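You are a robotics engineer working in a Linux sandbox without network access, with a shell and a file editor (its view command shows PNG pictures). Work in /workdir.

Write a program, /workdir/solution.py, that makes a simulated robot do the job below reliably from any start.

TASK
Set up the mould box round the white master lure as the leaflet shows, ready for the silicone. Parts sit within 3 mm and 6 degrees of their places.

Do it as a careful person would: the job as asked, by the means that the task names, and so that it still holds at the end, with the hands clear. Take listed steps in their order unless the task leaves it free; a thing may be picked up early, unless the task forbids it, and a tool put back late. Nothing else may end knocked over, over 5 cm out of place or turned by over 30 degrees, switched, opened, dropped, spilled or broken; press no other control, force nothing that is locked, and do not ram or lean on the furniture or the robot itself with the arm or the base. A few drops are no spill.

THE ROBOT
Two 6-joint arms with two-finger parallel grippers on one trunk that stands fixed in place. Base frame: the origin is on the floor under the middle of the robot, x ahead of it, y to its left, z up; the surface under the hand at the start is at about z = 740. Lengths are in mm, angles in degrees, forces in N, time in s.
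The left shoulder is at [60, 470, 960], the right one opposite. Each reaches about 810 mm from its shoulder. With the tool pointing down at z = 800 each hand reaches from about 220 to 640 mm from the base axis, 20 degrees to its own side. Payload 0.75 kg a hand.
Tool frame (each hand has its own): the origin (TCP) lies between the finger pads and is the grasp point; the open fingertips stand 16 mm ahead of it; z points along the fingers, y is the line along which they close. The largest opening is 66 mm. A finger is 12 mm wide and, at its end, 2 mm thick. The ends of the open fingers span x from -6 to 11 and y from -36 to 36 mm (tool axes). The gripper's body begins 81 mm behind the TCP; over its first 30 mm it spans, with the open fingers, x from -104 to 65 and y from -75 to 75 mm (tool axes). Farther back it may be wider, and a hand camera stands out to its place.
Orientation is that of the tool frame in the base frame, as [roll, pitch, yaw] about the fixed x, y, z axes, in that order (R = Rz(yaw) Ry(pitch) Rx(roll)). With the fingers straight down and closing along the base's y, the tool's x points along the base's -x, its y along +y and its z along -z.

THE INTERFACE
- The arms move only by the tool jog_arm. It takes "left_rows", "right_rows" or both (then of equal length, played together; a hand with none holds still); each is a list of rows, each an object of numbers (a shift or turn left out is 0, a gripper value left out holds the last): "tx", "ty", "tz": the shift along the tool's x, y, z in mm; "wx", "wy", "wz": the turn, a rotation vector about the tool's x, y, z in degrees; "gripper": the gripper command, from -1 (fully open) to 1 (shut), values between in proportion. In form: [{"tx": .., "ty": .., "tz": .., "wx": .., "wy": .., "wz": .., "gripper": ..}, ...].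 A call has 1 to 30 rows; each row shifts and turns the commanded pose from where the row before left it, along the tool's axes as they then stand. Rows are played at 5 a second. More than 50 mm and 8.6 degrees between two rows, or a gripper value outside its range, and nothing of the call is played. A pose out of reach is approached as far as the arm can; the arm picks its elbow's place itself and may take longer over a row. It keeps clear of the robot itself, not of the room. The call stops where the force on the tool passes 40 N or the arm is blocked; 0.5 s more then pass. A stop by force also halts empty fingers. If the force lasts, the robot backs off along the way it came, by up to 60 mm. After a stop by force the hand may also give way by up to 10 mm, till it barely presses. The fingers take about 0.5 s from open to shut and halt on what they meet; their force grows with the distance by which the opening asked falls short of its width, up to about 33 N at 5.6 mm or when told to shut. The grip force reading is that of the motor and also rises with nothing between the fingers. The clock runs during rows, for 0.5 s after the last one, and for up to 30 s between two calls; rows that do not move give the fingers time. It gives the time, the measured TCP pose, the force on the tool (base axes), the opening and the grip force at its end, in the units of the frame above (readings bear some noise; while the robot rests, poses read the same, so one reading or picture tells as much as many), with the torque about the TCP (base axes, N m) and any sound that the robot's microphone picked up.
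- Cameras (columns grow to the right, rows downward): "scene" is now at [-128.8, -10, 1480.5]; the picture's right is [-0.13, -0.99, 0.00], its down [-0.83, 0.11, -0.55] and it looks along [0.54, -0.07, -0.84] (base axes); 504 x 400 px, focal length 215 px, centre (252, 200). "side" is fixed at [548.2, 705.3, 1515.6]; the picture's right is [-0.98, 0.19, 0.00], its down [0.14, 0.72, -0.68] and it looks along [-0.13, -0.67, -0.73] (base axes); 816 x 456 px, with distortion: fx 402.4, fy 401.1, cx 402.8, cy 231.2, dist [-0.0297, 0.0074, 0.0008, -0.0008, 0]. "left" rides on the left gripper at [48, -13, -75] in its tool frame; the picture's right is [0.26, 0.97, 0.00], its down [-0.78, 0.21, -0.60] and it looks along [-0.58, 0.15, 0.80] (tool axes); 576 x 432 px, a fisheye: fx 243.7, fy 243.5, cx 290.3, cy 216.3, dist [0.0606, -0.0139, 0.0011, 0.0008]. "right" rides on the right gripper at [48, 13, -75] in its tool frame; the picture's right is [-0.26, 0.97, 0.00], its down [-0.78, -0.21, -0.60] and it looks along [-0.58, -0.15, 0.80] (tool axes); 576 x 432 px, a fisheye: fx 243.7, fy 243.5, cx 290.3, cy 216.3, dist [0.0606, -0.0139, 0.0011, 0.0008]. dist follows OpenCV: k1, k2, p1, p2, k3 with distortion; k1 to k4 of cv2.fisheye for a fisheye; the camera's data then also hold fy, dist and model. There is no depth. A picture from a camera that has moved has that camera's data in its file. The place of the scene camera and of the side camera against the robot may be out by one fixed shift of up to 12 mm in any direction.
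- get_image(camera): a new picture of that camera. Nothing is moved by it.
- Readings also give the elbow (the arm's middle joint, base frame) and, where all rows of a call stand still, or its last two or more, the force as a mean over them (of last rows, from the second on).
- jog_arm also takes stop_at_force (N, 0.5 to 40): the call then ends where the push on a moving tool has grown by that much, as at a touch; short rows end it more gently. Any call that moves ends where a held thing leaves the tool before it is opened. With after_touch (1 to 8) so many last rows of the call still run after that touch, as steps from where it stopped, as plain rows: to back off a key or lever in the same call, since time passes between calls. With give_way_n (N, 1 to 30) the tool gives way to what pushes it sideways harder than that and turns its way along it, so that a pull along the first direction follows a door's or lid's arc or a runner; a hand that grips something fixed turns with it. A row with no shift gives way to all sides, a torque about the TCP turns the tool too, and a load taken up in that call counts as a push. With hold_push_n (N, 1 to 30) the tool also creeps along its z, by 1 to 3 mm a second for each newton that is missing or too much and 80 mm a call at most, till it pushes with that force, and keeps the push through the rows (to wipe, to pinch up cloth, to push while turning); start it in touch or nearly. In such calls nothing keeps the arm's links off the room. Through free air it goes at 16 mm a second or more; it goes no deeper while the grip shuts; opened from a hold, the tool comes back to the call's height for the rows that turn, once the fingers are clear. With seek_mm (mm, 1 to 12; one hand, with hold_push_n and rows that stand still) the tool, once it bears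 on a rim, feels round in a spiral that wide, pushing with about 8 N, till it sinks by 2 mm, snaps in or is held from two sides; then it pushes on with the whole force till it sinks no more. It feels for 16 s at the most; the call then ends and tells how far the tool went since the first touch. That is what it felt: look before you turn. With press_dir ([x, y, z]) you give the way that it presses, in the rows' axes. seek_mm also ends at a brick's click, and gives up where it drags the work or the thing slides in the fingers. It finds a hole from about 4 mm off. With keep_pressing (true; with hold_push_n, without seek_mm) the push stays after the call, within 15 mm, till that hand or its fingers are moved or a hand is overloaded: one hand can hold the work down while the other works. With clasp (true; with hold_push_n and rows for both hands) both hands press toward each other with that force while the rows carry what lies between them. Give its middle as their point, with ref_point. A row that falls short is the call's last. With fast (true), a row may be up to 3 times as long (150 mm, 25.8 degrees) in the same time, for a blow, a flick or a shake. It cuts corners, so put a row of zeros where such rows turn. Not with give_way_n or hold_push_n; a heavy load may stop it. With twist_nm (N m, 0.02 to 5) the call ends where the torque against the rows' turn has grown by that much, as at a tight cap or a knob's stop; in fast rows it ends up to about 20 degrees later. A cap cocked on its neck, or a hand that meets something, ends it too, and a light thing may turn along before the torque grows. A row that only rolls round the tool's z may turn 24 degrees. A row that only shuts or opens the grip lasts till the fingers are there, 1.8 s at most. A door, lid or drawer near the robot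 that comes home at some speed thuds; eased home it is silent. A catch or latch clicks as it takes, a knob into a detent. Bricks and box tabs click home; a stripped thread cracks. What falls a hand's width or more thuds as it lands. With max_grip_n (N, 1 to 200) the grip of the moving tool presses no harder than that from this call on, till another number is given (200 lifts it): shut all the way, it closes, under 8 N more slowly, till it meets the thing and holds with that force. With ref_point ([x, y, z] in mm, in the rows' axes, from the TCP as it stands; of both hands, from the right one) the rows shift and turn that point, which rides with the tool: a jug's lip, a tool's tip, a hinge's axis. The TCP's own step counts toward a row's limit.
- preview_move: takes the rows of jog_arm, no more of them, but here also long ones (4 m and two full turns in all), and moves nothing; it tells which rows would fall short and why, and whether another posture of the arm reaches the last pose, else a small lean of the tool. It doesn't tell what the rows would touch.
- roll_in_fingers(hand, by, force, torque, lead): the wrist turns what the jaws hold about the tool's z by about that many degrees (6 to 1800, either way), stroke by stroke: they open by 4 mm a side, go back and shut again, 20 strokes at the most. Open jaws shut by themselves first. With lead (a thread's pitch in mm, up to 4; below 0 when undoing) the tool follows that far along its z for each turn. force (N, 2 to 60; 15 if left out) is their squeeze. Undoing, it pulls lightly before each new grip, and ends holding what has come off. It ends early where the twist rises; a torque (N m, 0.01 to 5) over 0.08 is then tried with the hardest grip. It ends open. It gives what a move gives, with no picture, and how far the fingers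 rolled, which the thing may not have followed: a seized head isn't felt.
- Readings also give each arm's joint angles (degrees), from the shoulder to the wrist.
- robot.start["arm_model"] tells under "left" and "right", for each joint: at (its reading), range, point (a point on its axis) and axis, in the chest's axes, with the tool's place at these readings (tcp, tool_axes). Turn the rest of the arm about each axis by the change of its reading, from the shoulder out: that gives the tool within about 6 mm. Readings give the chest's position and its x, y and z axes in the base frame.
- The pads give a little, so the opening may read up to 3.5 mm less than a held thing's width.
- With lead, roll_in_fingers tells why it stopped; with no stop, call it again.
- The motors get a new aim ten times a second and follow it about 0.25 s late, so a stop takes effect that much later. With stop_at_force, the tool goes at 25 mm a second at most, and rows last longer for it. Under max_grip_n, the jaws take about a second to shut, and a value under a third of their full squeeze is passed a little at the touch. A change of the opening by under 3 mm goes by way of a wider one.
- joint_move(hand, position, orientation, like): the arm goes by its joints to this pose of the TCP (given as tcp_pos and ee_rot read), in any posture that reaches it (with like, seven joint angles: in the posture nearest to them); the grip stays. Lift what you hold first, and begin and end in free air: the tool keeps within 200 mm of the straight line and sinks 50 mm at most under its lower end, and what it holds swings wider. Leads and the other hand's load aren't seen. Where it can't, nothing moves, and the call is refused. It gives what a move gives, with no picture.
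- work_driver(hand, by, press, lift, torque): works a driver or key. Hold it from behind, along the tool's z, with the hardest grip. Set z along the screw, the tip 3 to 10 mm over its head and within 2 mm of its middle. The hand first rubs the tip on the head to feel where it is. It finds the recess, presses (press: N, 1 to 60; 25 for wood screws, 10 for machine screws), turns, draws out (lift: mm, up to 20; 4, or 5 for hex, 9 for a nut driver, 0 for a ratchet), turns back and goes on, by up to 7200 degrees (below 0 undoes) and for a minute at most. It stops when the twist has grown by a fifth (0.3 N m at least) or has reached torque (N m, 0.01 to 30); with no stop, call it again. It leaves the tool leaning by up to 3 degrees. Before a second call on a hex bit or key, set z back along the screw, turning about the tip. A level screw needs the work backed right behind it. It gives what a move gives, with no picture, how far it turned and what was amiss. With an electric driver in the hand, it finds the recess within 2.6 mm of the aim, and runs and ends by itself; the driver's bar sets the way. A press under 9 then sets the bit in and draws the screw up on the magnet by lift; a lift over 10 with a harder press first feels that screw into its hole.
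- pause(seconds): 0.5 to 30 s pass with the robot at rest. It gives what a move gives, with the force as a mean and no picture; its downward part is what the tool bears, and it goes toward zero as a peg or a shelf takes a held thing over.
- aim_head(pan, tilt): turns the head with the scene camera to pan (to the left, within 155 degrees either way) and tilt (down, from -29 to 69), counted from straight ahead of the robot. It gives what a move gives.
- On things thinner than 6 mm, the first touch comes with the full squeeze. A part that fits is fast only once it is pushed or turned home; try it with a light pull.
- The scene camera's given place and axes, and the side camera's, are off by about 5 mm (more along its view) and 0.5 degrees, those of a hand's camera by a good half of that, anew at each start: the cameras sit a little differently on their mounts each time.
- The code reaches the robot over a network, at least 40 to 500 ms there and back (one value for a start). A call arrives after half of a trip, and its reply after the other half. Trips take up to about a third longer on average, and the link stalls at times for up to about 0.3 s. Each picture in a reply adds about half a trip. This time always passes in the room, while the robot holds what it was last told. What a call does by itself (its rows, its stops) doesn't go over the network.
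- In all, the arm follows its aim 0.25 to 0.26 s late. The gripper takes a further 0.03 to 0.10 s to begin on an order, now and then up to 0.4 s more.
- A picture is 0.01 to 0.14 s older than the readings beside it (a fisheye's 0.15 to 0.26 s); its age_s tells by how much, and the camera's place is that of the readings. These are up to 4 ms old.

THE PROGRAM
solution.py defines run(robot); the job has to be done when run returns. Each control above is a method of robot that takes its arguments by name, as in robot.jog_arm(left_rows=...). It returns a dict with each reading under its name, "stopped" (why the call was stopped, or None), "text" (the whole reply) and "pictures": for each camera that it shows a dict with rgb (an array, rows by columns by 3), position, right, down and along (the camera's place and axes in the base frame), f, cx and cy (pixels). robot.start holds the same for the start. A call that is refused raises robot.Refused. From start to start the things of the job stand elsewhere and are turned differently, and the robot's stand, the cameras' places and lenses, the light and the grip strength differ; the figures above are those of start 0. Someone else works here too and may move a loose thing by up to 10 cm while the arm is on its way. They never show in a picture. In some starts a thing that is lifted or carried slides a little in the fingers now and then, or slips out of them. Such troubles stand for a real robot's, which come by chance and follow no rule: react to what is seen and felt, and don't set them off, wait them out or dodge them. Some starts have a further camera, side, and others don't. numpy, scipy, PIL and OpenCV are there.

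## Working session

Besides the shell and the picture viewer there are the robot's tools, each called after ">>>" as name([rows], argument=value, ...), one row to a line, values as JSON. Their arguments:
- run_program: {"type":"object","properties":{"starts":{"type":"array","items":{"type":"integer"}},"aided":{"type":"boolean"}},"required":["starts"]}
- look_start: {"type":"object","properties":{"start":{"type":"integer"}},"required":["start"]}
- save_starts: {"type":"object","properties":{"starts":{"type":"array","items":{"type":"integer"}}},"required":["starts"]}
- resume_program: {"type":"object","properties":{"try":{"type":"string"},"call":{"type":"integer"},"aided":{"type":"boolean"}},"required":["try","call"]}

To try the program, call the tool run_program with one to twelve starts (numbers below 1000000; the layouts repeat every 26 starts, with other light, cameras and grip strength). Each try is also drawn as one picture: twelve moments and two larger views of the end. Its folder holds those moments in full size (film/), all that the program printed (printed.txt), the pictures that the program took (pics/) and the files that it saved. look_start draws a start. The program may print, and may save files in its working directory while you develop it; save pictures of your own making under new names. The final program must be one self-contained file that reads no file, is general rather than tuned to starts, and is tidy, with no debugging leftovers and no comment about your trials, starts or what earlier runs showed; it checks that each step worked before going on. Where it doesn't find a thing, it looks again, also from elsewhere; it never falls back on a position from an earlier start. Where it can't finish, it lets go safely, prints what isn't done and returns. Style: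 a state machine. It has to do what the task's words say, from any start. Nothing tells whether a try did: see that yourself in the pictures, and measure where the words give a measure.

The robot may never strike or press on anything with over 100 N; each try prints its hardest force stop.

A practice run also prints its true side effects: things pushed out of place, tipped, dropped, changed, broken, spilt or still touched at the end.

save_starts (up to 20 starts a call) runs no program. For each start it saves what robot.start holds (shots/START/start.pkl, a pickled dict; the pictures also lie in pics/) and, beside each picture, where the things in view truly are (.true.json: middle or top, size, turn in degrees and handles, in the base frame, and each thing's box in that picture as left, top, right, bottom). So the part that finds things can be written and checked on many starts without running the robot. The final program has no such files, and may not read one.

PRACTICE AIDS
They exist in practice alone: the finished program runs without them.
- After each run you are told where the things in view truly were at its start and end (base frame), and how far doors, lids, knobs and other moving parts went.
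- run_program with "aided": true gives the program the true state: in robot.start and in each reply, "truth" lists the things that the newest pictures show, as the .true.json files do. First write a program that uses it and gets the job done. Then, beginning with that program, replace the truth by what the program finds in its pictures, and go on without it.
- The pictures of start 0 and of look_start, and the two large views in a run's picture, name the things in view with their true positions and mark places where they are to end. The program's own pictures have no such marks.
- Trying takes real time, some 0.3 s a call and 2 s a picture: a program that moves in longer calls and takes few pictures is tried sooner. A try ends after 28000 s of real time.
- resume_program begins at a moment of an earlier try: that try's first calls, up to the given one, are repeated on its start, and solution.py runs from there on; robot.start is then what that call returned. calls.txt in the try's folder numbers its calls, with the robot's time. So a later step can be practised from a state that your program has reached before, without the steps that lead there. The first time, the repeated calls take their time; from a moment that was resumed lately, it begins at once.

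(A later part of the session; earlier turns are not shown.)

View /workdir/tmp/a.png

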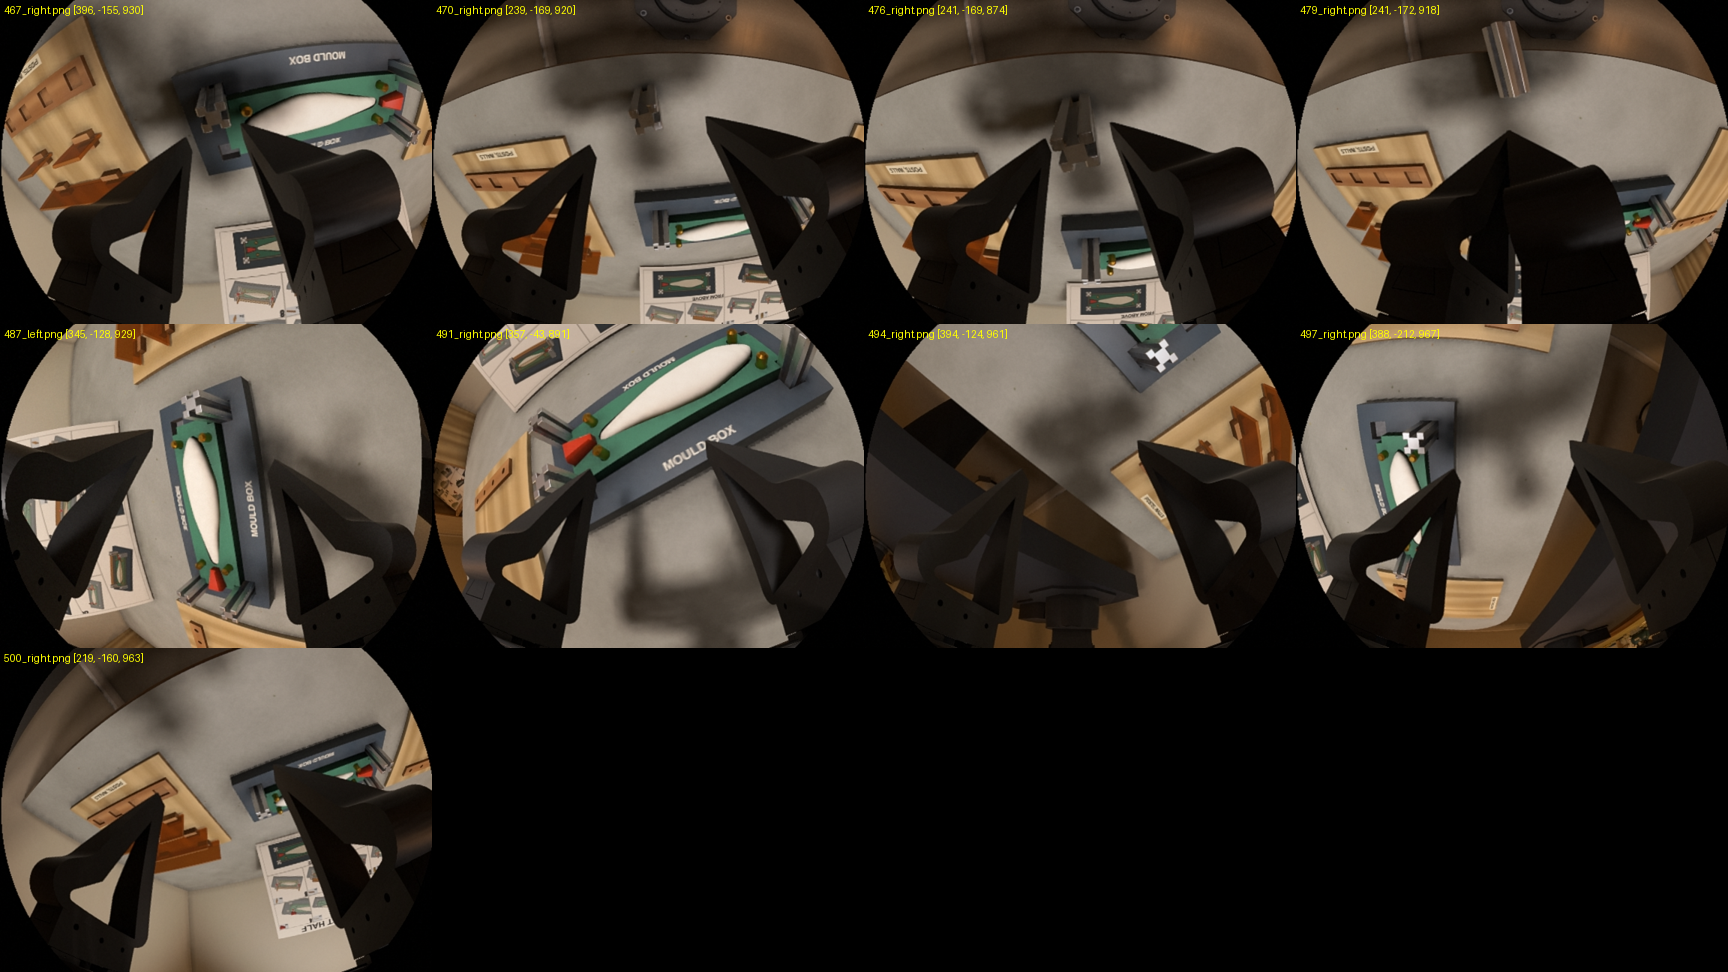

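```bash
cd /workdir; cat parts/70_job.py | head -350
```

```text
# ---------------------------------------------------------------- the job

State = enum.Enum('State', 'SURVEY CHOOSE SEARCH APPROACH GRASP CARRY HAND_OVER SEAT SET_DOWN CHECK '
                           'ALIGN EXAMINE INSPECT RECOVER FINISH DONE')
FIRST_LOOKS = ((300, 470, 960, 0, -5), (500, 460, 940, 0, 5), (540, 300, 950, 0, 15), (470, 150, 940, 10, 10),
               (330, 170, 950, 10, -5), (390, 320, 940, 0, -5))
COUNTS = collections.Counter(place.kind for places in places_in_order() for place in places)
MOST_CHOICES, MOST_SETBACKS, MOST_CARRIES, MOST_ALIGNINGS, MOST_TURNINGS = 120, 24, 4, 5, 4
# A reckoning that breaks down, as on a picture that shows too little, counts as a failed step.
FAULTS = (ArithmeticError, AttributeError, LookupError, TypeError, ValueError, cv2.error)
# One picture tells a held part's distance worst, so the taps at a seat also try it nearer and farther.
TAP_DEPTHS = (0, 0, 0, 2, -2, 0, 4, -4, 0, 6, -6, 0)
LOOSE_GRIP, LIGHT_GRIP = 2, 8
SLIDING, PIVOTING = (4, .5, 5, 1, 1.5, 1), (4, .5, 5, 1, 10, 1)
# The bed's way into its recess: x, y and z of its leading corner from the seat, then its roll and pitch.
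TUCK = ((-3.5, -3.5, 5, 4, 2), (-3.5, -3.5, -3, 4, 2), (3.5, -3.5, -5, 4, 1), (3.5, 3, -5, 3, 0), (3, 3, -5, 0, 0))
# A wall's way into its grooves: x of its leading corner from the seat, z from the post's top, the share of its pitch,
# and the end that has to be in line with its groove before going on.
FEED = ((4.5, 4, 1, 0), (4.5, -7, 1, -1), (-4, -8, 1, 0), (-4, -7, 0, 1), (0, -9, 0, 0))


def misfit(kind, T, seat):
    """The shift, and the turn about its middle, that bring a part to the nearest form of its seat."""
    if kind.name == 'peg':
        return np.r_[seat[:3, 3] - T[:3, 3], rotvec(turn_onto(T[:3, 2], seat[:3, 2]))]
    turn = min((rotvec((seat @ S)[:3, :3] @ T[:3, :3].T) for S in kind.symmetries), key=norm)
    return np.r_[seat[:3, 3] - T[:3, 3], turn]


def foot_moves(kind, T, off):
    """How far a step moves the underside of a part sideways, and how far down, at the most."""
    foot = kind.cloud @ T[:3, :3].T
    moves = off[:3] + np.cross(np.radians(off[3:]), foot[foot[:, 2] < foot[:, 2].min() + 5])
    return norm(moves[:, :2], axis=1).max(), -moves[:, 2].min()


def coverage(scene, views, points, but=()):
    """How well each point has been seen: 1 for each clear view from near by."""
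    things = scene.things(but)
    shares = (view.sees(points, things) * np.minimum(300 / norm(points - view.eye, axis=1), 1) ** 4 for view in views)
    return sum(shares, np.zeros(len(points)))


class Job:
    """The state machine: each state is the method of its name, which does its step and returns the next state."""

    def __init__(self, robot):
        self.robot, self.scene = robot, Scene()
        self.arms = [Arm(robot, hand) for hand in HANDS]
        self.arm, self.calibration, self.drift = self.arms[0], None, np.eye(4)
        self.part, self.place, self.take, self.spot, self.passed = None, None, None, None, False
        self.leave, self.seat_pose, self.astray = None, None, 0.
        self.choices, self.setbacks, self.carries, self.alignings, self.turnings = 0, 0, 0, 0, 0
        self.unsure, self.doubted, self.wanted, self.sought, self.lost = False, [], None, set(), {}

    def run(self):
        state = State.SURVEY
        while state is not State.DONE:
            try:
                state = getattr(self, state.name.lower())()
            except (Setback, self.robot.Refused, *FAULTS) as trouble:
                state = self.set_back(state, trouble)
        for place in self.scene.places:
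            if not place.part:
                print(f'Not done: a {place.kind.name} is not in its place.')

    def set_back(self, state, trouble):
        """The state that follows a failed one."""
        print(f'{state.name}: {trouble}')
        self.setbacks, self.unsure = self.setbacks + 1, True
        if state is State.FINISH:
            return State.DONE
        return State.RECOVER if self.setbacks < MOST_SETBACKS + 4 else State.FINISH

    # ---- moving and looking

    def other(self, arm):
        return self.arms[arm is self.arms[0]]

    def in_way(self, arm):
        """Everything that the arm could run into."""
        other = self.other(arm)
        return self.scene.things([arm.part, other.part]) + other.things()

    def go(self, arm, goal, **options):
        self.arm = arm
        if not arm.follow(route(self.in_way(arm), arm, goal), **options):
            raise Setback('the arm was stopped on its way')

    def travel(self, arm, tool):
        other = self.other(arm)
        if not other.part and np.abs(other.joints - other.home).max() > 5:
            self.go(other, other.home, rest=0)
        self.go(arm, arm.joints_for(tool))

    def slide(self, tool, **options):
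        if not self.arm.slide(tool, **options):
            raise Setback('the hand was stopped')

    def look_at(self, points, distances, arms=None, but=(), eye=None):
        found = viewpoint(self.scene, arms or self.arms, points, distances, but, eye)
        if not found:
            raise Setback('there is no place to look from')
        self.travel(*found)
        self.arm.grip(FULLY_OPEN)
        return self.arm.look()

    def look_over(self, points, views, count, distances=(200, 280), but=()):
        """Adds views of those points that have been seen least."""
        for _ in range(count):
            seen = coverage(self.scene, views, points, but)
            views.append(self.look_at(points[seen <= max(.5, np.percentile(seen, 25))], distances, but=but))

    def table_points(self):
        """Points a little above whatever is on the table."""
        points = apply(self.scene.pose_of('room'), list(itertools.product(range(15, 500, 35), range(80, 1170, 35), [22])))
        points[:, 2] += (Obstacles([self.scene.fixtures['plate']]).floor(points) > 0) * 32
        return points[Obstacles(self.scene.things()).distance(points) > 8]

    def calibrate(self, views, tries=0):
        """Takes the views into the calibration, or into the best borne out of so many fresh ones."""
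        guesses = [self.calibration.landmarks, {name: self.calibration.pose_of(name) for name in LANDMARKS}]
        fresh = [Calibration(self.arms, guesses[i % 2]).take_in(views) for i in range(tries)]
        self.calibration = max(fresh, key=lambda calibration: calibration.support) if fresh else self.calibration.take_in(views)
        self.calibration.adopt()
        self.scene.fixtures.update({name: (shape, self.calibration.pose_of(name)) for name, shape in LANDMARKS.items()})
        self.scene.parts = [Part(kind, self.scene.pose_of('walls board') @ T, 'walls board') for kind, T in RACK]

    def around(self, but):
        """The things near the plate, where the working arm sees them."""
        return [(shape, self.drift @ T) for shape, T in self.scene.things(['room', 'robot', *but])]

    def anchor(self, view):
        """Finds the plate in a view; the drift then leads from the scene to where this arm sees it."""
        plate, arm, (shape, seated) = self.scene.pose_of('plate'), view.arm, self.scene.assembly()
        blockers = self.around(['plate', arm.part, *seated]) + ([(arm.part.kind.shape, view.tool @ arm.hold)] if arm.part else [])
        T, match = self.drift @ plate, Match(plate)
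        for scale, tries in ((1, 1), (1, 2), (3, 3)):
            if match.score < .8:
                spread = upright_spread(T, scale * np.array([2.5, 2.5, 1.5, .5, .5, .7]))
                match = max(match, locate(shape, T, [view], spread, blockers, tries), key=merit)
        match = slid_lengthwise(shape, match, [view], blockers)
        if match.score < .55 or match.count < 50:
            return False
        moved = gap(plate, match.pose) * FLAT
        if norm(moved * (1, 1, 0, 0, 0, 2)) > (6 if arm.part else 2.5):
            self.scene.move('plate', plate @ step(moved))
        self.drift = match.pose @ inv(self.scene.pose_of('plate'))
        return True

    def on_plate(self, view):
        """The view, placed by where it shows the plate."""
        self.anchor(view)
        view = copy.copy(view)
        view.pose = inv(self.drift) @ view.pose
        return view

    def forget(self, part):
        self.lost[part.kind] = part.pose[:3, 3]
        self.sought.discard(part.kind)
        self.scene.parts.remove(part)

    def judge(self, part, views):
        """The match for a part that should be in its place, and whether it is there."""
        sigmas = (3, 1, .5, 3, 1, 1) if part.kind.name == 'lure' else (1.5, 1.5, 1, 1.5, 1.5, 1.5)
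        blockers = self.scene.things([part])
        match = locate(part.kind.shape, part.pose, views, spread_about(part.pose, part.pose, sigmas), blockers, tries=3)
        if part.kind.name == 'peg':
            bed = self.scene.parts_of(KINDS['bed'])[0].pose
            match.score *= all(brass_agrees(match.pose, view, bed, blockers) for view in views)
        if part.kind.name == 'wedge' and not part.place and len(views) > 1:
            match = cocked_wedge(part.pose, match, views, blockers)
        off = misfit(part.kind, match.pose, part.pose)
        aside, raised_by = foot_moves(part.kind, part.pose, off)
        sunk = part.kind.name != 'bed' or bool(part.place) or (aside < 2 and raised_by < 1.4)
        hidden = bool(part.place) and match.count < 12
        return match, hidden or match.score > .35 and norm(off[:3]) < 3 and norm(off[3:]) < 6 and sunk

    def take_back(self, part, match):
        """Counts a part as loose again."""
        if part.place:
            part.place.part, part.place = None, None
        part.on = None
        if match.score > .5:
            part.pose = match.pose
        else:
            self.forget(part)

    # ---- gripping

    def come_up(self, stop, way):
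        """Brings the open hand in front of its grip, back along the given way, and takes a view."""
        arm, hover = stop.arm, shift(way * RISE) @ stop.tool
        roomy = Obstacles(self.in_way(arm)).from_fingers([hover], FULLY_OPEN) > 10
        if not roomy:
            arm.grip(stop.opening)
        self.travel(arm, hover)
        arm.grip(FULLY_OPEN if roomy else stop.opening)
        return arm.look()

    def close_on(self, stop, way):
        """Goes the rest of the way and grips; returns how the part may now lie in the fingers, or nothing if they missed it."""
        arm, part = stop.arm, self.part
        arm.grip(stop.opening)
        for distance in (30, 16, 5, 0):
            self.slide(shift(way * distance) @ stop.tool, free=distance > 5)
        blockers = self.scene.things([part]) + self.other(arm).things()[:3]
        match = locate(part.kind.shape, stop.pose, [arm.look()], upright_spread(stop.pose, (1.5, 1.5, .5, .5, .5, 1)), blockers)
        seen = (match.pose if match.score > .4 else stop.pose) @ inv(stop.pose) @ stop.tool
        for opening in (0, min(FULLY_OPEN, stop.width + 10), 0) if stop.askew.any() else (0,):
            arm.grip(opening)
        if not max(stop.width - 6, 1.5) < arm.opening < min(stop.width + 5 + norm(stop.askew) / 2, FULLY_OPEN - 1):
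            return []
        off = at_tip(gap(arm.tool @ shift(TIP), seen @ shift(TIP)) * (1, 0, 1, 0, 1, 0))
        holds = [off @ at_tip(-stop.askew * share) @ inv(stop.grip) for share in np.linspace(0, 1, 1 + int(norm(stop.askew) / 4))]
        arm.part, arm.width, arm.hold, arm.gripped, arm.sounded, part.on = part, stop.width, holds[0], holds[0], False, None
        return holds

    def fit_hold(self, view, hold, sigmas, tries=2):
        T, part, sight = view.tool @ hold, self.arm.part, self.arm.sight @ hold[:3, :3]
        spread = spread_about(T, view.tool @ shift(TIP), sigmas)
        spread[:3] -= self.arm.sounded * np.outer(sight, sight @ spread[:3])
        return locate(part.kind.shape, T, [view], spread, self.around([part]), tries)

    def check_hold(self, view):
        """Measures how the part lies in the fingers; it counts as having slid only where the picture plainly says so."""
        arm = self.arm
        if not arm.holding:
            raise Setback('the part is no longer in the fingers')
        best = firm = self.fit_hold(view, arm.gripped, (1, .5, 1, 1, arm.part.kind.swing, 1))
        swings = (0, 20, -20, 45, -45) if firm.score < .55 else (0,)
        for sigmas, pivots, margin in zip((SLIDING, PIVOTING), ((0,), swings), arm.part.kind.margins):
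            holds = [at_tip(np.r_[0, 0, 0, 0, pivot, 0]) @ arm.gripped for pivot in pivots]
            moved = max((self.fit_hold(view, hold, sigmas, 4) for hold in holds), key=merit)
            if moved.score > best.score + margin + 5 / (firm.count + 1) and moved.count > firm.count / 2:
                best = moved
        if best is not firm:
            arm.hold = arm.gripped = inv(view.tool) @ best.pose
        elif firm.score > .3:
            arm.hold = inv(view.tool) @ firm.pose

    def let_go(self):
        arm = self.arm
        arm.grip(self.leave.opening)
        arm.part = None
        self.slide(shift(0, 0, RISE) @ arm.tool)

    def withdraw(self, arm):
        """Takes the empty hand away from the other one."""
        for tool in drawn_back(arm, arm.tool):
            arm.slide(tool)

    # ---- seating

    def observe_seat(self):
        view = self.arm.look()
        self.check_hold(view)
        self.anchor(view)
        return self.drift @ self.scene.base_of(self.place) @ self.seat_pose

    def offset(self, T):
        """The step that would bring the held part to the pose."""
        return misfit(self.part.kind, self.arm.tool @ self.arm.hold, T)

    def tool_for(self, T, height):
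        """The tool pose that holds the part so high over the pose."""
        return nudge(self.arm.tool @ self.arm.hold, self.offset(shift(0, 0, height) @ T)) @ inv(self.arm.hold)

    def hover(self, T, height):
        for _ in range(3):
            if not self.arm.poise(self.tool_for(T, height)):
                raise Setback('the hand was stopped')
            off = self.offset(shift(0, 0, height) @ T)
            if foot_moves(self.part.kind, T, off)[0] < .9 and abs(off[2]) < 2:
                break

    def sink(self, T, start):
        """Lowers the part lightly toward the pose, rim by rim, until it is held up."""
        kind = self.part.kind
        levels = sorted([rim - 4 for rim in kind.rims] + [36, 27, 18] * kind.wall + [-2], reverse=True)
        for level in (level for level in levels if level < start):
            clear = self.place.outward(self.scene.pose_of('plate')) * 1.2 * (kind.wall and 0 < level < 20)
            self.slide(self.tool_for(shift(clear) @ T, level), free=False)
            if kind.wall and level > 0:
                self.check_hold(self.arm.look())
            if -self.offset(T)[2] > level + 2.3 + kind.wall:
                break

    def sound(self, seat):
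        """Stands the wedge on the bed beside its pocket, which tells how far it truly is from the camera."""
        arm = self.arm
        beside = seat @ shift(0, 10 * np.sign(apply(inv(seat), shoulder(arm.hand))[1]), POCKET_DEPTH)
        for height in (8, -8):
            self.slide(self.tool_for(beside, height), free=height > 0)
        miss = np.clip(-self.offset(self.observe_seat())[2] - POCKET_DEPTH, -7, 7)
        arm.hold = arm.gripped = shift(arm.sight * miss / max(-arm.tool[2, :3] @ arm.sight, .4)) @ arm.hold
        arm.sounded = True
        self.slide(shift(0, 0, 7) @ arm.tool)

    def wiggle(self, seat):
        """Works the wedge to and fro under a light push, so that no edge of it stays on the rim."""
        for x, y in (*circle(2.5, count=4), (0, 0)):
            self.slide(self.tool_for(seat @ shift(x, y, 0), -4), free=False)

    def feed_in(self, seat):
        """Leads a wall's near corner down beside its post and into the groove, then its far one; tells if both went in."""
        kind, arm = self.part.kind, self.arm
        half, _, low = np.abs(kind.cloud).max(0)
        corner = shift(-half, 0, 5 - low)
        if -self.offset(seat)[2] < kind.rims[0] + 3:
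            self.slide(self.tool_for(seat, kind.rims[0] + 8))
        for x, z, share, end in FEED:
            T = seat @ corner @ pose(ry(-kind.pitch * share), (x, 0, kind.rims[0] + z)) @ inv(corner)
            for _ in range(3):
                self.slide(T @ inv(arm.hold), free=end < 0 or z > 0)
                _, aside, above = apply(inv(T) @ arm.tool @ arm.hold, (end * half, 0, 0))
                if not end or abs(aside) < .9 and above < 2.5:
                    break
            if end and above > 3.2:
                return False
        return True

    def tap_in(self, seat):
        """Lowers the part until it enters, taking new aim each time that it meets a rim."""
        kind, stands = self.part.kind, []
        height = kind.rims[0]
        for tap, depth in enumerate(TAP_DEPTHS):
            if norm(gap(shift(TIP), self.arm.hold @ self.leave.grip @ shift(TIP))) > 10:
                raise Setback(f'the {kind.name} has slid in the fingers')
            sight = self.arm.tool[:3, :3] @ self.arm.sight * (1, 1, 0)
            spiral = rz(137 * tap) @ X * .1 * tap * (tap > 2)
            target = shift(spiral + sight * depth * (PEG.radius / kind.shape.radius) ** .6) @ seat
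            if not kind.wall or height < kind.rims[0]:
                self.hover(target, height + 3)
                self.sink(target, height)
            elif self.feed_in(target):
                self.sink(target, height - 10)
            seat = self.observe_seat()
            height = -self.offset(seat)[2]
            stands += [height] * int(height < kind.rims[-1] - 3.2)
            centred = not kind.drop or norm(self.offset(seat)[:2]) < 1.2 + .4 * tap
            sunk = height < kind.rims[-1] / (2 + 2 * kind.wall) + kind.drop
            if sunk and centred or len(stands) > 2 and np.ptp(stands[-3:]) < 1.5:
                return
            height = kind.rims[0] if tap % 4 == 3 else min([rim for rim in kind.rims if rim > height - 3] or kind.rims[:1])
        self.place = None
        raise Setback(f'the {kind.name} would not go into its place')

    def tuck_in(self, seat):
        """Leads the bed in by its far corner, loosely held: along to the end of the recess, over to its side, and flat."""
```

```bash
cd /workdir; cat parts/70_job.py | tail -n +351
```

```text
        along, across, _ = -np.sign(apply(inv(seat), shoulder(self.arm.hand)))
        corner = shift(100 * along, 29 * across, -BED_TOP)
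        for count, (x, y, z, roll, pitch) in enumerate(TUCK):
            for push in (0, 3, 6, 9):
                lead = pose(rx(-roll * across) @ ry(pitch * along), (x * along, (y + push) * across, z))
                T = seat @ corner @ lead @ inv(corner)
                if z > 0 or within_reach(self.arm.joints_for(T @ inv(self.arm.hold))):
                    self.slide(T @ inv(self.arm.hold), free=z > 0)
                if y < 0 or gap(seat, self.arm.tool @ self.arm.hold)[1] * across > .3:
                    break
            if count == 1:
                self.arm.grip(0, LOOSE_GRIP)

    # ---- the states

    def survey(self):
        """Looks over the table with both hands, calibrates them, and finds the plate, the boards and the loose parts."""
        views = []
        for arm in self.arms:
            arm.settle(arm.home)
        for arm in self.arms:
            own, side = [], HANDS[arm.hand]
            for x, y, z, yaw, lean in FIRST_LOOKS:
                arm.follow([inverse(arm.hand, pose(rz(side * yaw) @ ry(-lean) @ DOWN, (x, -side * y, z)))])
                own.append(arm.look())
            arm.follow([arm.home], rest=0)
            calibrate_mount(arm, own)
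            arm.tint = table_tint([arm.place_view(view) for view in own])
            views += own
        self.calibration = Calibration(self.arms, rough_landmarks(views))
        self.calibrate(views)
        find_surroundings(self.scene, [view.arm.place_view(view) for view in views])
        plate = apply(self.scene.pose_of('plate'), PLATE.creases[::8, :3])
        views += [self.look_at(plate, (200, 280), [arm], ['plate']) for arm in self.arms for _ in range(2)]
        self.calibrate(views, 3)
        find_surroundings(self.scene, [view.arm.place_view(view) for view in views])
        points = self.table_points()
        for _ in range(6):
            unseen = points[coverage(self.scene, views, points) < .8]
            if len(unseen) < 6:
                break
            views.append(self.look_at(unseen, (220, 280)))
            self.calibrate(views[-1:])
        views = [view.arm.place_view(view) for view in views]
        for kind in COUNTS:
            if not kind.wall:
                self.scene.parts += [Part(kind.name, match.pose) for match in find_parts(self.scene, kind, views, COUNTS[kind])]
        return State.CHOOSE

    def choose(self):
        """Clears up any doubt first; then picks the next part, its place and the way there."""
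        self.choices, self.take = self.choices + 1, None
        if self.choices > MOST_CHOICES or self.setbacks > MOST_SETBACKS:
            return State.FINISH
        if self.doubted:
            self.part = self.doubted.pop()
            self.place = self.part.place
            return State.CHECK
        if self.unsure:
            return State.INSPECT
        places = self.scene.next_places()
        if not places:
            return State.FINISH
        for self.wanted in COUNTS:
            if self.wanted not in self.sought and len(self.scene.parts_of(self.wanted)) < COUNTS[self.wanted]:
                return State.SEARCH
        self.wanted = places[0].kind
        parts = [part for part in self.scene.parts_of(self.wanted) if not part.place]
        if not parts:
            return State.SEARCH
        errand = plan(self.scene, self.arms, parts, places) or plan_clearing(self.scene, self.arms, parts[0])
        if not errand:
            self.forget(parts[0])
            raise Setback(f'no way was found to move the {self.wanted.name}')
        self.part, self.place, self.take, self.spot, self.passed = errand
        self.drift, self.carries = np.eye(4), 0
        return State.APPROACH

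    def search(self):
        """Looks for a missing part, first where it was lost and then all over the table, each time from new places."""
        kind, views, points = self.wanted, [], self.table_points()
        self.sought.add(kind)
        near = norm(points - self.lost.get(kind, np.inf), axis=1) < 140
        rounds = [(points[near], 3, .55)] * int(near.any()) + [(points, 4, least) for least in (.55, .5, .42)]
        for region, looks, least in rounds:
            self.look_over(region, views, looks)
            missing = COUNTS[kind] - len(self.scene.parts_of(kind))
            found = [match for match in find_parts(self.scene, kind, views, missing, (False, True)) if match.score > least]
            self.scene.parts += [Part(kind.name, match.pose, tumbled=True) for match in found]
            if len(found) == missing:
                return State.CHOOSE
        print(f'A {kind.name} was not found.')
        self.setbacks += 5
        return State.CHOOSE

    def approach(self):
        """Comes over the part and makes sure that it is still there."""
        part, planned, view = self.part, self.part.pose, self.come_up(self.take, Z)
        racked = part.on == 'walls board' and follow_board(self.scene, part.on, view)
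        match = relocate(self.scene, part, [view], 1.2 if racked else 3.5)
        if match.score < (.5 if part.kind.wall else .4):
            self.forget(part)
            print(f'The {part.kind.name} is not where it was.')
            return State.CHOOSE
        moved = misfit(part.kind, planned, match.pose)
        part.pose = nudge(planned, moved)
        self.take = self.take._replace(pose=part.pose @ inv(planned) @ self.take.pose)
        return State.GRASP if norm(moved[:3]) < 7 and norm(moved[3:]) < 12 else State.CHOOSE

    def grasp(self):
        """Grips and lifts the part, and measures how it lies in the fingers."""
        arm, holds = self.arm, self.close_on(self.take, Z)
        if not holds:
            self.forget(self.part)
            raise Setback(f'the {self.part.kind.name} was not gripped')
        self.slide(shift(0, 0, RISE) @ arm.tool)
        view = arm.look()
        if len(holds) > 1:
            fits = [self.fit_hold(view, hold, (1, 1, 1, 1.5, 1.5, 1.5)) for hold in holds]
            arm.gripped = inv(view.tool) @ max(fits, key=merit).pose
        self.check_hold(view)
        return State.CARRY

    def carry(self):
        """Takes the part to its seat if the hand can; else to the other hand or to a spot on the table."""
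        arm, part, kind = self.arm, self.part, self.part.kind
        around, held = Obstacles(self.scene.things([part])), Stop(arm, None, inv(arm.hold), None, arm.width, None)
        self.carries += 1
        if self.place and self.spot is None and self.carries <= MOST_CARRIES and self.setbacks <= MOST_SETBACKS:
            seats = self.scene.seats(self.place)
            self.leave = not self.passed and Station(kind, seats, [arm], around, LEAVING, held).cheapest()
            if self.leave:
                self.travel(arm, shift(0, 0, kind.rise) @ self.leave.tool)
                return State.SEAT
            if self.passed or kind.wall:
                seat = Station(kind, seats, self.arms, around, LEAVING)
                _, _, self.leave, take = plan_hand_over(self.scene, part, [(0, held)], self.other(arm), seat)
                if take:
                    self.travel(arm, self.leave.tool)
                    self.take = take
                    return State.HAND_OVER
            self.scene.failed_grips[kind].append(held.grip)
        hanging = [kind.levelled(DOWN @ arm.hold[:3, :3])]
        sources = [lambda: [self.spot], lambda: free_spots(self.scene, part), lambda: free_spots(self.scene, part, hanging)]
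        for drop, spots in itertools.product((0, 4, 8, 14), sources[self.spot is None:]):
            self.leave = Station(kind, spots(), [arm], around, LEAVING, held, drop=drop).cheapest()
            if self.leave:
                self.travel(arm, shift(0, 0, RISE) @ self.leave.tool)
                return State.SET_DOWN
        raise Setback(f'there is no spot for the {kind.name}')

    def hand_over(self):
        """Passes the part to the other hand in the air."""
        giver, kind = self.arm, self.part.kind
        self.check_hold(giver.look())
        take = self.take._replace(pose=giver.tool @ giver.hold @ inv(self.leave.pose) @ self.take.pose)
        way = -take.tool[:3, 2]
        self.travel(take.arm, drawn_back(take.arm, take.tool)[1])
        view = self.come_up(take, way)
        match = locate(kind.shape, take.pose, [view], upright_spread(take.pose, (2.5, 2.5, 2.5, 1, 1, 1)), giver.things()[:3], 4)
        if match.score < .4 or not self.close_on(take._replace(pose=match.pose), way):
            raise Setback(f'the other hand did not get hold of the {kind.name}')
        giver.grip(self.leave.opening)
        giver.part, self.passed = None, False
        self.withdraw(giver)
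        self.check_hold(take.arm.look())
        return State.CARRY

    def seat(self):
        """Puts the held part into its place and lets go."""
        part = self.part
        self.seat_pose = inv(self.scene.base_of(self.place)) @ self.leave.pose
        self.slide(self.tool_for(self.observe_seat(), part.kind.rims[0] + 9))
        if part.kind.name == 'wedge' and not any(post.place for post in self.scene.parts_of(KINDS['post'])):
            self.sound(self.observe_seat())
        (self.tuck_in if part.kind.name == 'bed' else self.tap_in)(self.observe_seat())
        part.pose, part.on = self.scene.base_of(self.place) @ self.seat_pose, 'plate'
        if part.kind.name == 'wedge':
            self.wiggle(self.drift @ part.pose)
        self.let_go()
        return State.CHECK

    def set_down(self):
        """Puts the held part on a free spot, from where it can be gripped anew."""
        arm, spot = self.arm, self.leave.pose
        self.check_hold(arm.look())
        for height in (16, 5, -2):
            self.slide(self.tool_for(spot, height), free=height > 5)
        self.part.pose, self.place = shift(-self.offset(spot)[:2], 0) @ spot, None
        self.let_go()
        return State.CHECK

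    def check(self):
        """Looks whether the part is where it was meant to be left."""
        part, place, kind, view = self.part, self.place, self.part.kind, self.arm.look()
        if not place:
            match = relocate(self.scene, part, [view], 3)
            if match.score < (.5 if kind.wall else .4):
                self.forget(part)
                raise Setback(f'the {kind.name} did not stay where it was set down')
            part.pose = match.pose
            return State.CHOOSE
        views = [self.on_plate(view)]
        match, seated = self.judge(part, views)
        if not seated or part.place or place.on == 'bed':
            view = self.look_at(apply(part.pose, kind.cloud), np.array([120, 160]) + kind.shape.radius / 2, but=[part])
            views = views * (kind.name == 'wedge') + [self.on_plate(view)]
            match, seated = self.judge(part, views)
        self.astray = gap(part.pose, match.pose)[0]
        if kind.name == 'lure' and match.score > .5 and 1.6 < abs(self.astray) < 15 and self.alignings < MOST_ALIGNINGS:
            return State.ALIGN
        if not seated and part.place and match.score > .5 and not taking_station(self.scene, self.arms, part).cheapest():
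            print(f'Not done: the {kind.name} sits badly, where the fingers cannot get at it.')
        elif not seated:
            self.take_back(part, match)
            raise Setback(f'the {kind.name} does not sit in its place')
        if kind.name == 'peg' and part.tumbled and self.turnings < MOST_TURNINGS:
            return State.EXAMINE
        if kind.name == 'bed' and not part.place:
            part.pose = part.pose @ step(gap(part.pose, match.pose) * FLAT / 2)
        newly, part.place, place.part = not part.place, place, part
        if newly and kind.name == 'peg' and all(other.place for other in self.scene.parts_of(kind)):
            self.doubted += [lure for lure in self.scene.parts_of(KINDS['lure']) if lure.place]
            self.unsure = True
        self.unsure = self.unsure or newly and not self.scene.next_places()
        return State.CHOOSE

    def align(self):
        """Slides the lure along its cavity, held lightly with the fingertips on the bed."""
        part, seat = self.part, self.part.pose
        stop = Station(part.kind, [seat], self.arms, Obstacles(self.scene.things([part])), LEAVING).cheapest()
        self.alignings += 1 if stop else MOST_ALIGNINGS
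        if stop:
            self.anchor(self.come_up(stop, Z))
            arm, over = stop.arm, apply(inv(seat) @ stop.tool, FINGER_CLOUD)[:, 2].min() + LURE_RISE
            arm.grip(stop.opening)
            for height in (20, 6, -1):
                self.slide(shift(seat[:3, 0] * self.astray + Z * (height - over)) @ self.drift @ stop.tool, free=height > 5)
            arm.grip(0, LIGHT_GRIP)
            for _ in range(3):
                if abs(self.astray) > .8 and arm.slide(shift(seat[:3, 0] * -self.astray) @ arm.tool, free=False):
                    self.astray = gap(seat, self.judge(part, [self.on_plate(arm.look())])[0].pose)[0]
            self.leave = stop
            self.let_go()
        return State.CHECK

    def examine(self):
        """Looks down on a seated peg that has tumbled before; one that stands on its chamfered end is taken out again."""
        part, evidence = self.part, 0.
        top = apply(part.pose, np.insert(circle(4), 2, 11, 1))
        for x, y in circle(20, count=8):
            view = self.on_plate(self.look_at(top, (110, 110), but=[part], eye=top.mean(0) + (x, y, 108)))
            match, _ = self.judge(part, [view])
            evidence += chamfer_evidence(match.pose, view)
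            if abs(evidence) > .25:
                break
        if evidence > 0:
            part.tumbled = False
            return State.CHECK
        self.turnings += 1
        self.take_back(part, Match(part.pose @ pose(rx(180)), score=1))
        return State.CHOOSE

    def inspect(self):
        """Looks over the plate and all that has been put in so far."""
        placed, views = [part for part in self.scene.parts if part.place], []
        self.look_over(apply(self.scene.pose_of('plate'), PLATE.creases[::8, :3]), views, 2, (190, 250), ['plate', *placed])
        self.drift = np.eye(4)
        if not any(self.anchor(view) for view in views):
            self.look_over(self.table_points(), views, 4)
            find_plate(self.scene, views)
            raise Setback('the plate is not where it was')
        views = [self.on_plate(view) for view in views]
        uncovered = [part for part in placed if part.kind.name != 'bed' or len(placed) == 1]
        self.unsure, self.doubted = False, [part for part in uncovered if not self.judge(part, views)[1]]
        return State.CHOOSE

    def recover(self):
        """Frees the hands after a failed step and takes them up out of the way."""
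        if 'room' not in self.scene.fixtures:
            return State.SURVEY
        if self.take:
            self.scene.failed_grips[self.part.kind].append(self.take.grip)
        meeting = norm(self.arms[0].tool[:3, 3] - self.arms[1].tool[:3, 3]) < 200
        for arm in self.arms:
            if arm.part and not arm.holding:
                arm.part.pose = arm.tool @ arm.hold
                self.scene.dropped.add(arm.part.kind)
                self.forget(arm.part)
                arm.part = None
            if arm.part:
                arm.grip(0)
            elif meeting or arm is self.arm:
                arm.grip(min(FULLY_OPEN, arm.opening + 8))
                if meeting:
                    self.withdraw(arm)
        arm = self.arm = next((arm for arm in self.arms if arm.part), self.arm)
        arm.slide(arm.tool_at(raised(arm, arm.joints, CRUISE)))
        arm.settle(arm.joints)
        self.spot = None
        return State.CARRY if arm.part else State.CHOOSE

    def finish(self):
        """Lowers and lets go of anything still held, and takes the hands clear."""
        for arm in self.arms:
            if arm.part:
                points = apply(arm.tool @ arm.hold, arm.part.kind.cloud)
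                drop = (points[:, 2] - np.maximum(Obstacles(self.scene.things([arm.part])).floor(points), TABLE)).min()
                arm.slide(shift(0, 0, -drop) @ arm.tool, free=False)
                arm.grip(min(FULLY_OPEN, arm.opening + 10))
                arm.part = None
            arm.slide(arm.tool_at(raised(arm, arm.joints, CRUISE + 40)))
            arm.follow([arm.home])
        return State.DONE


def run(robot):
    Job(robot).run()
```

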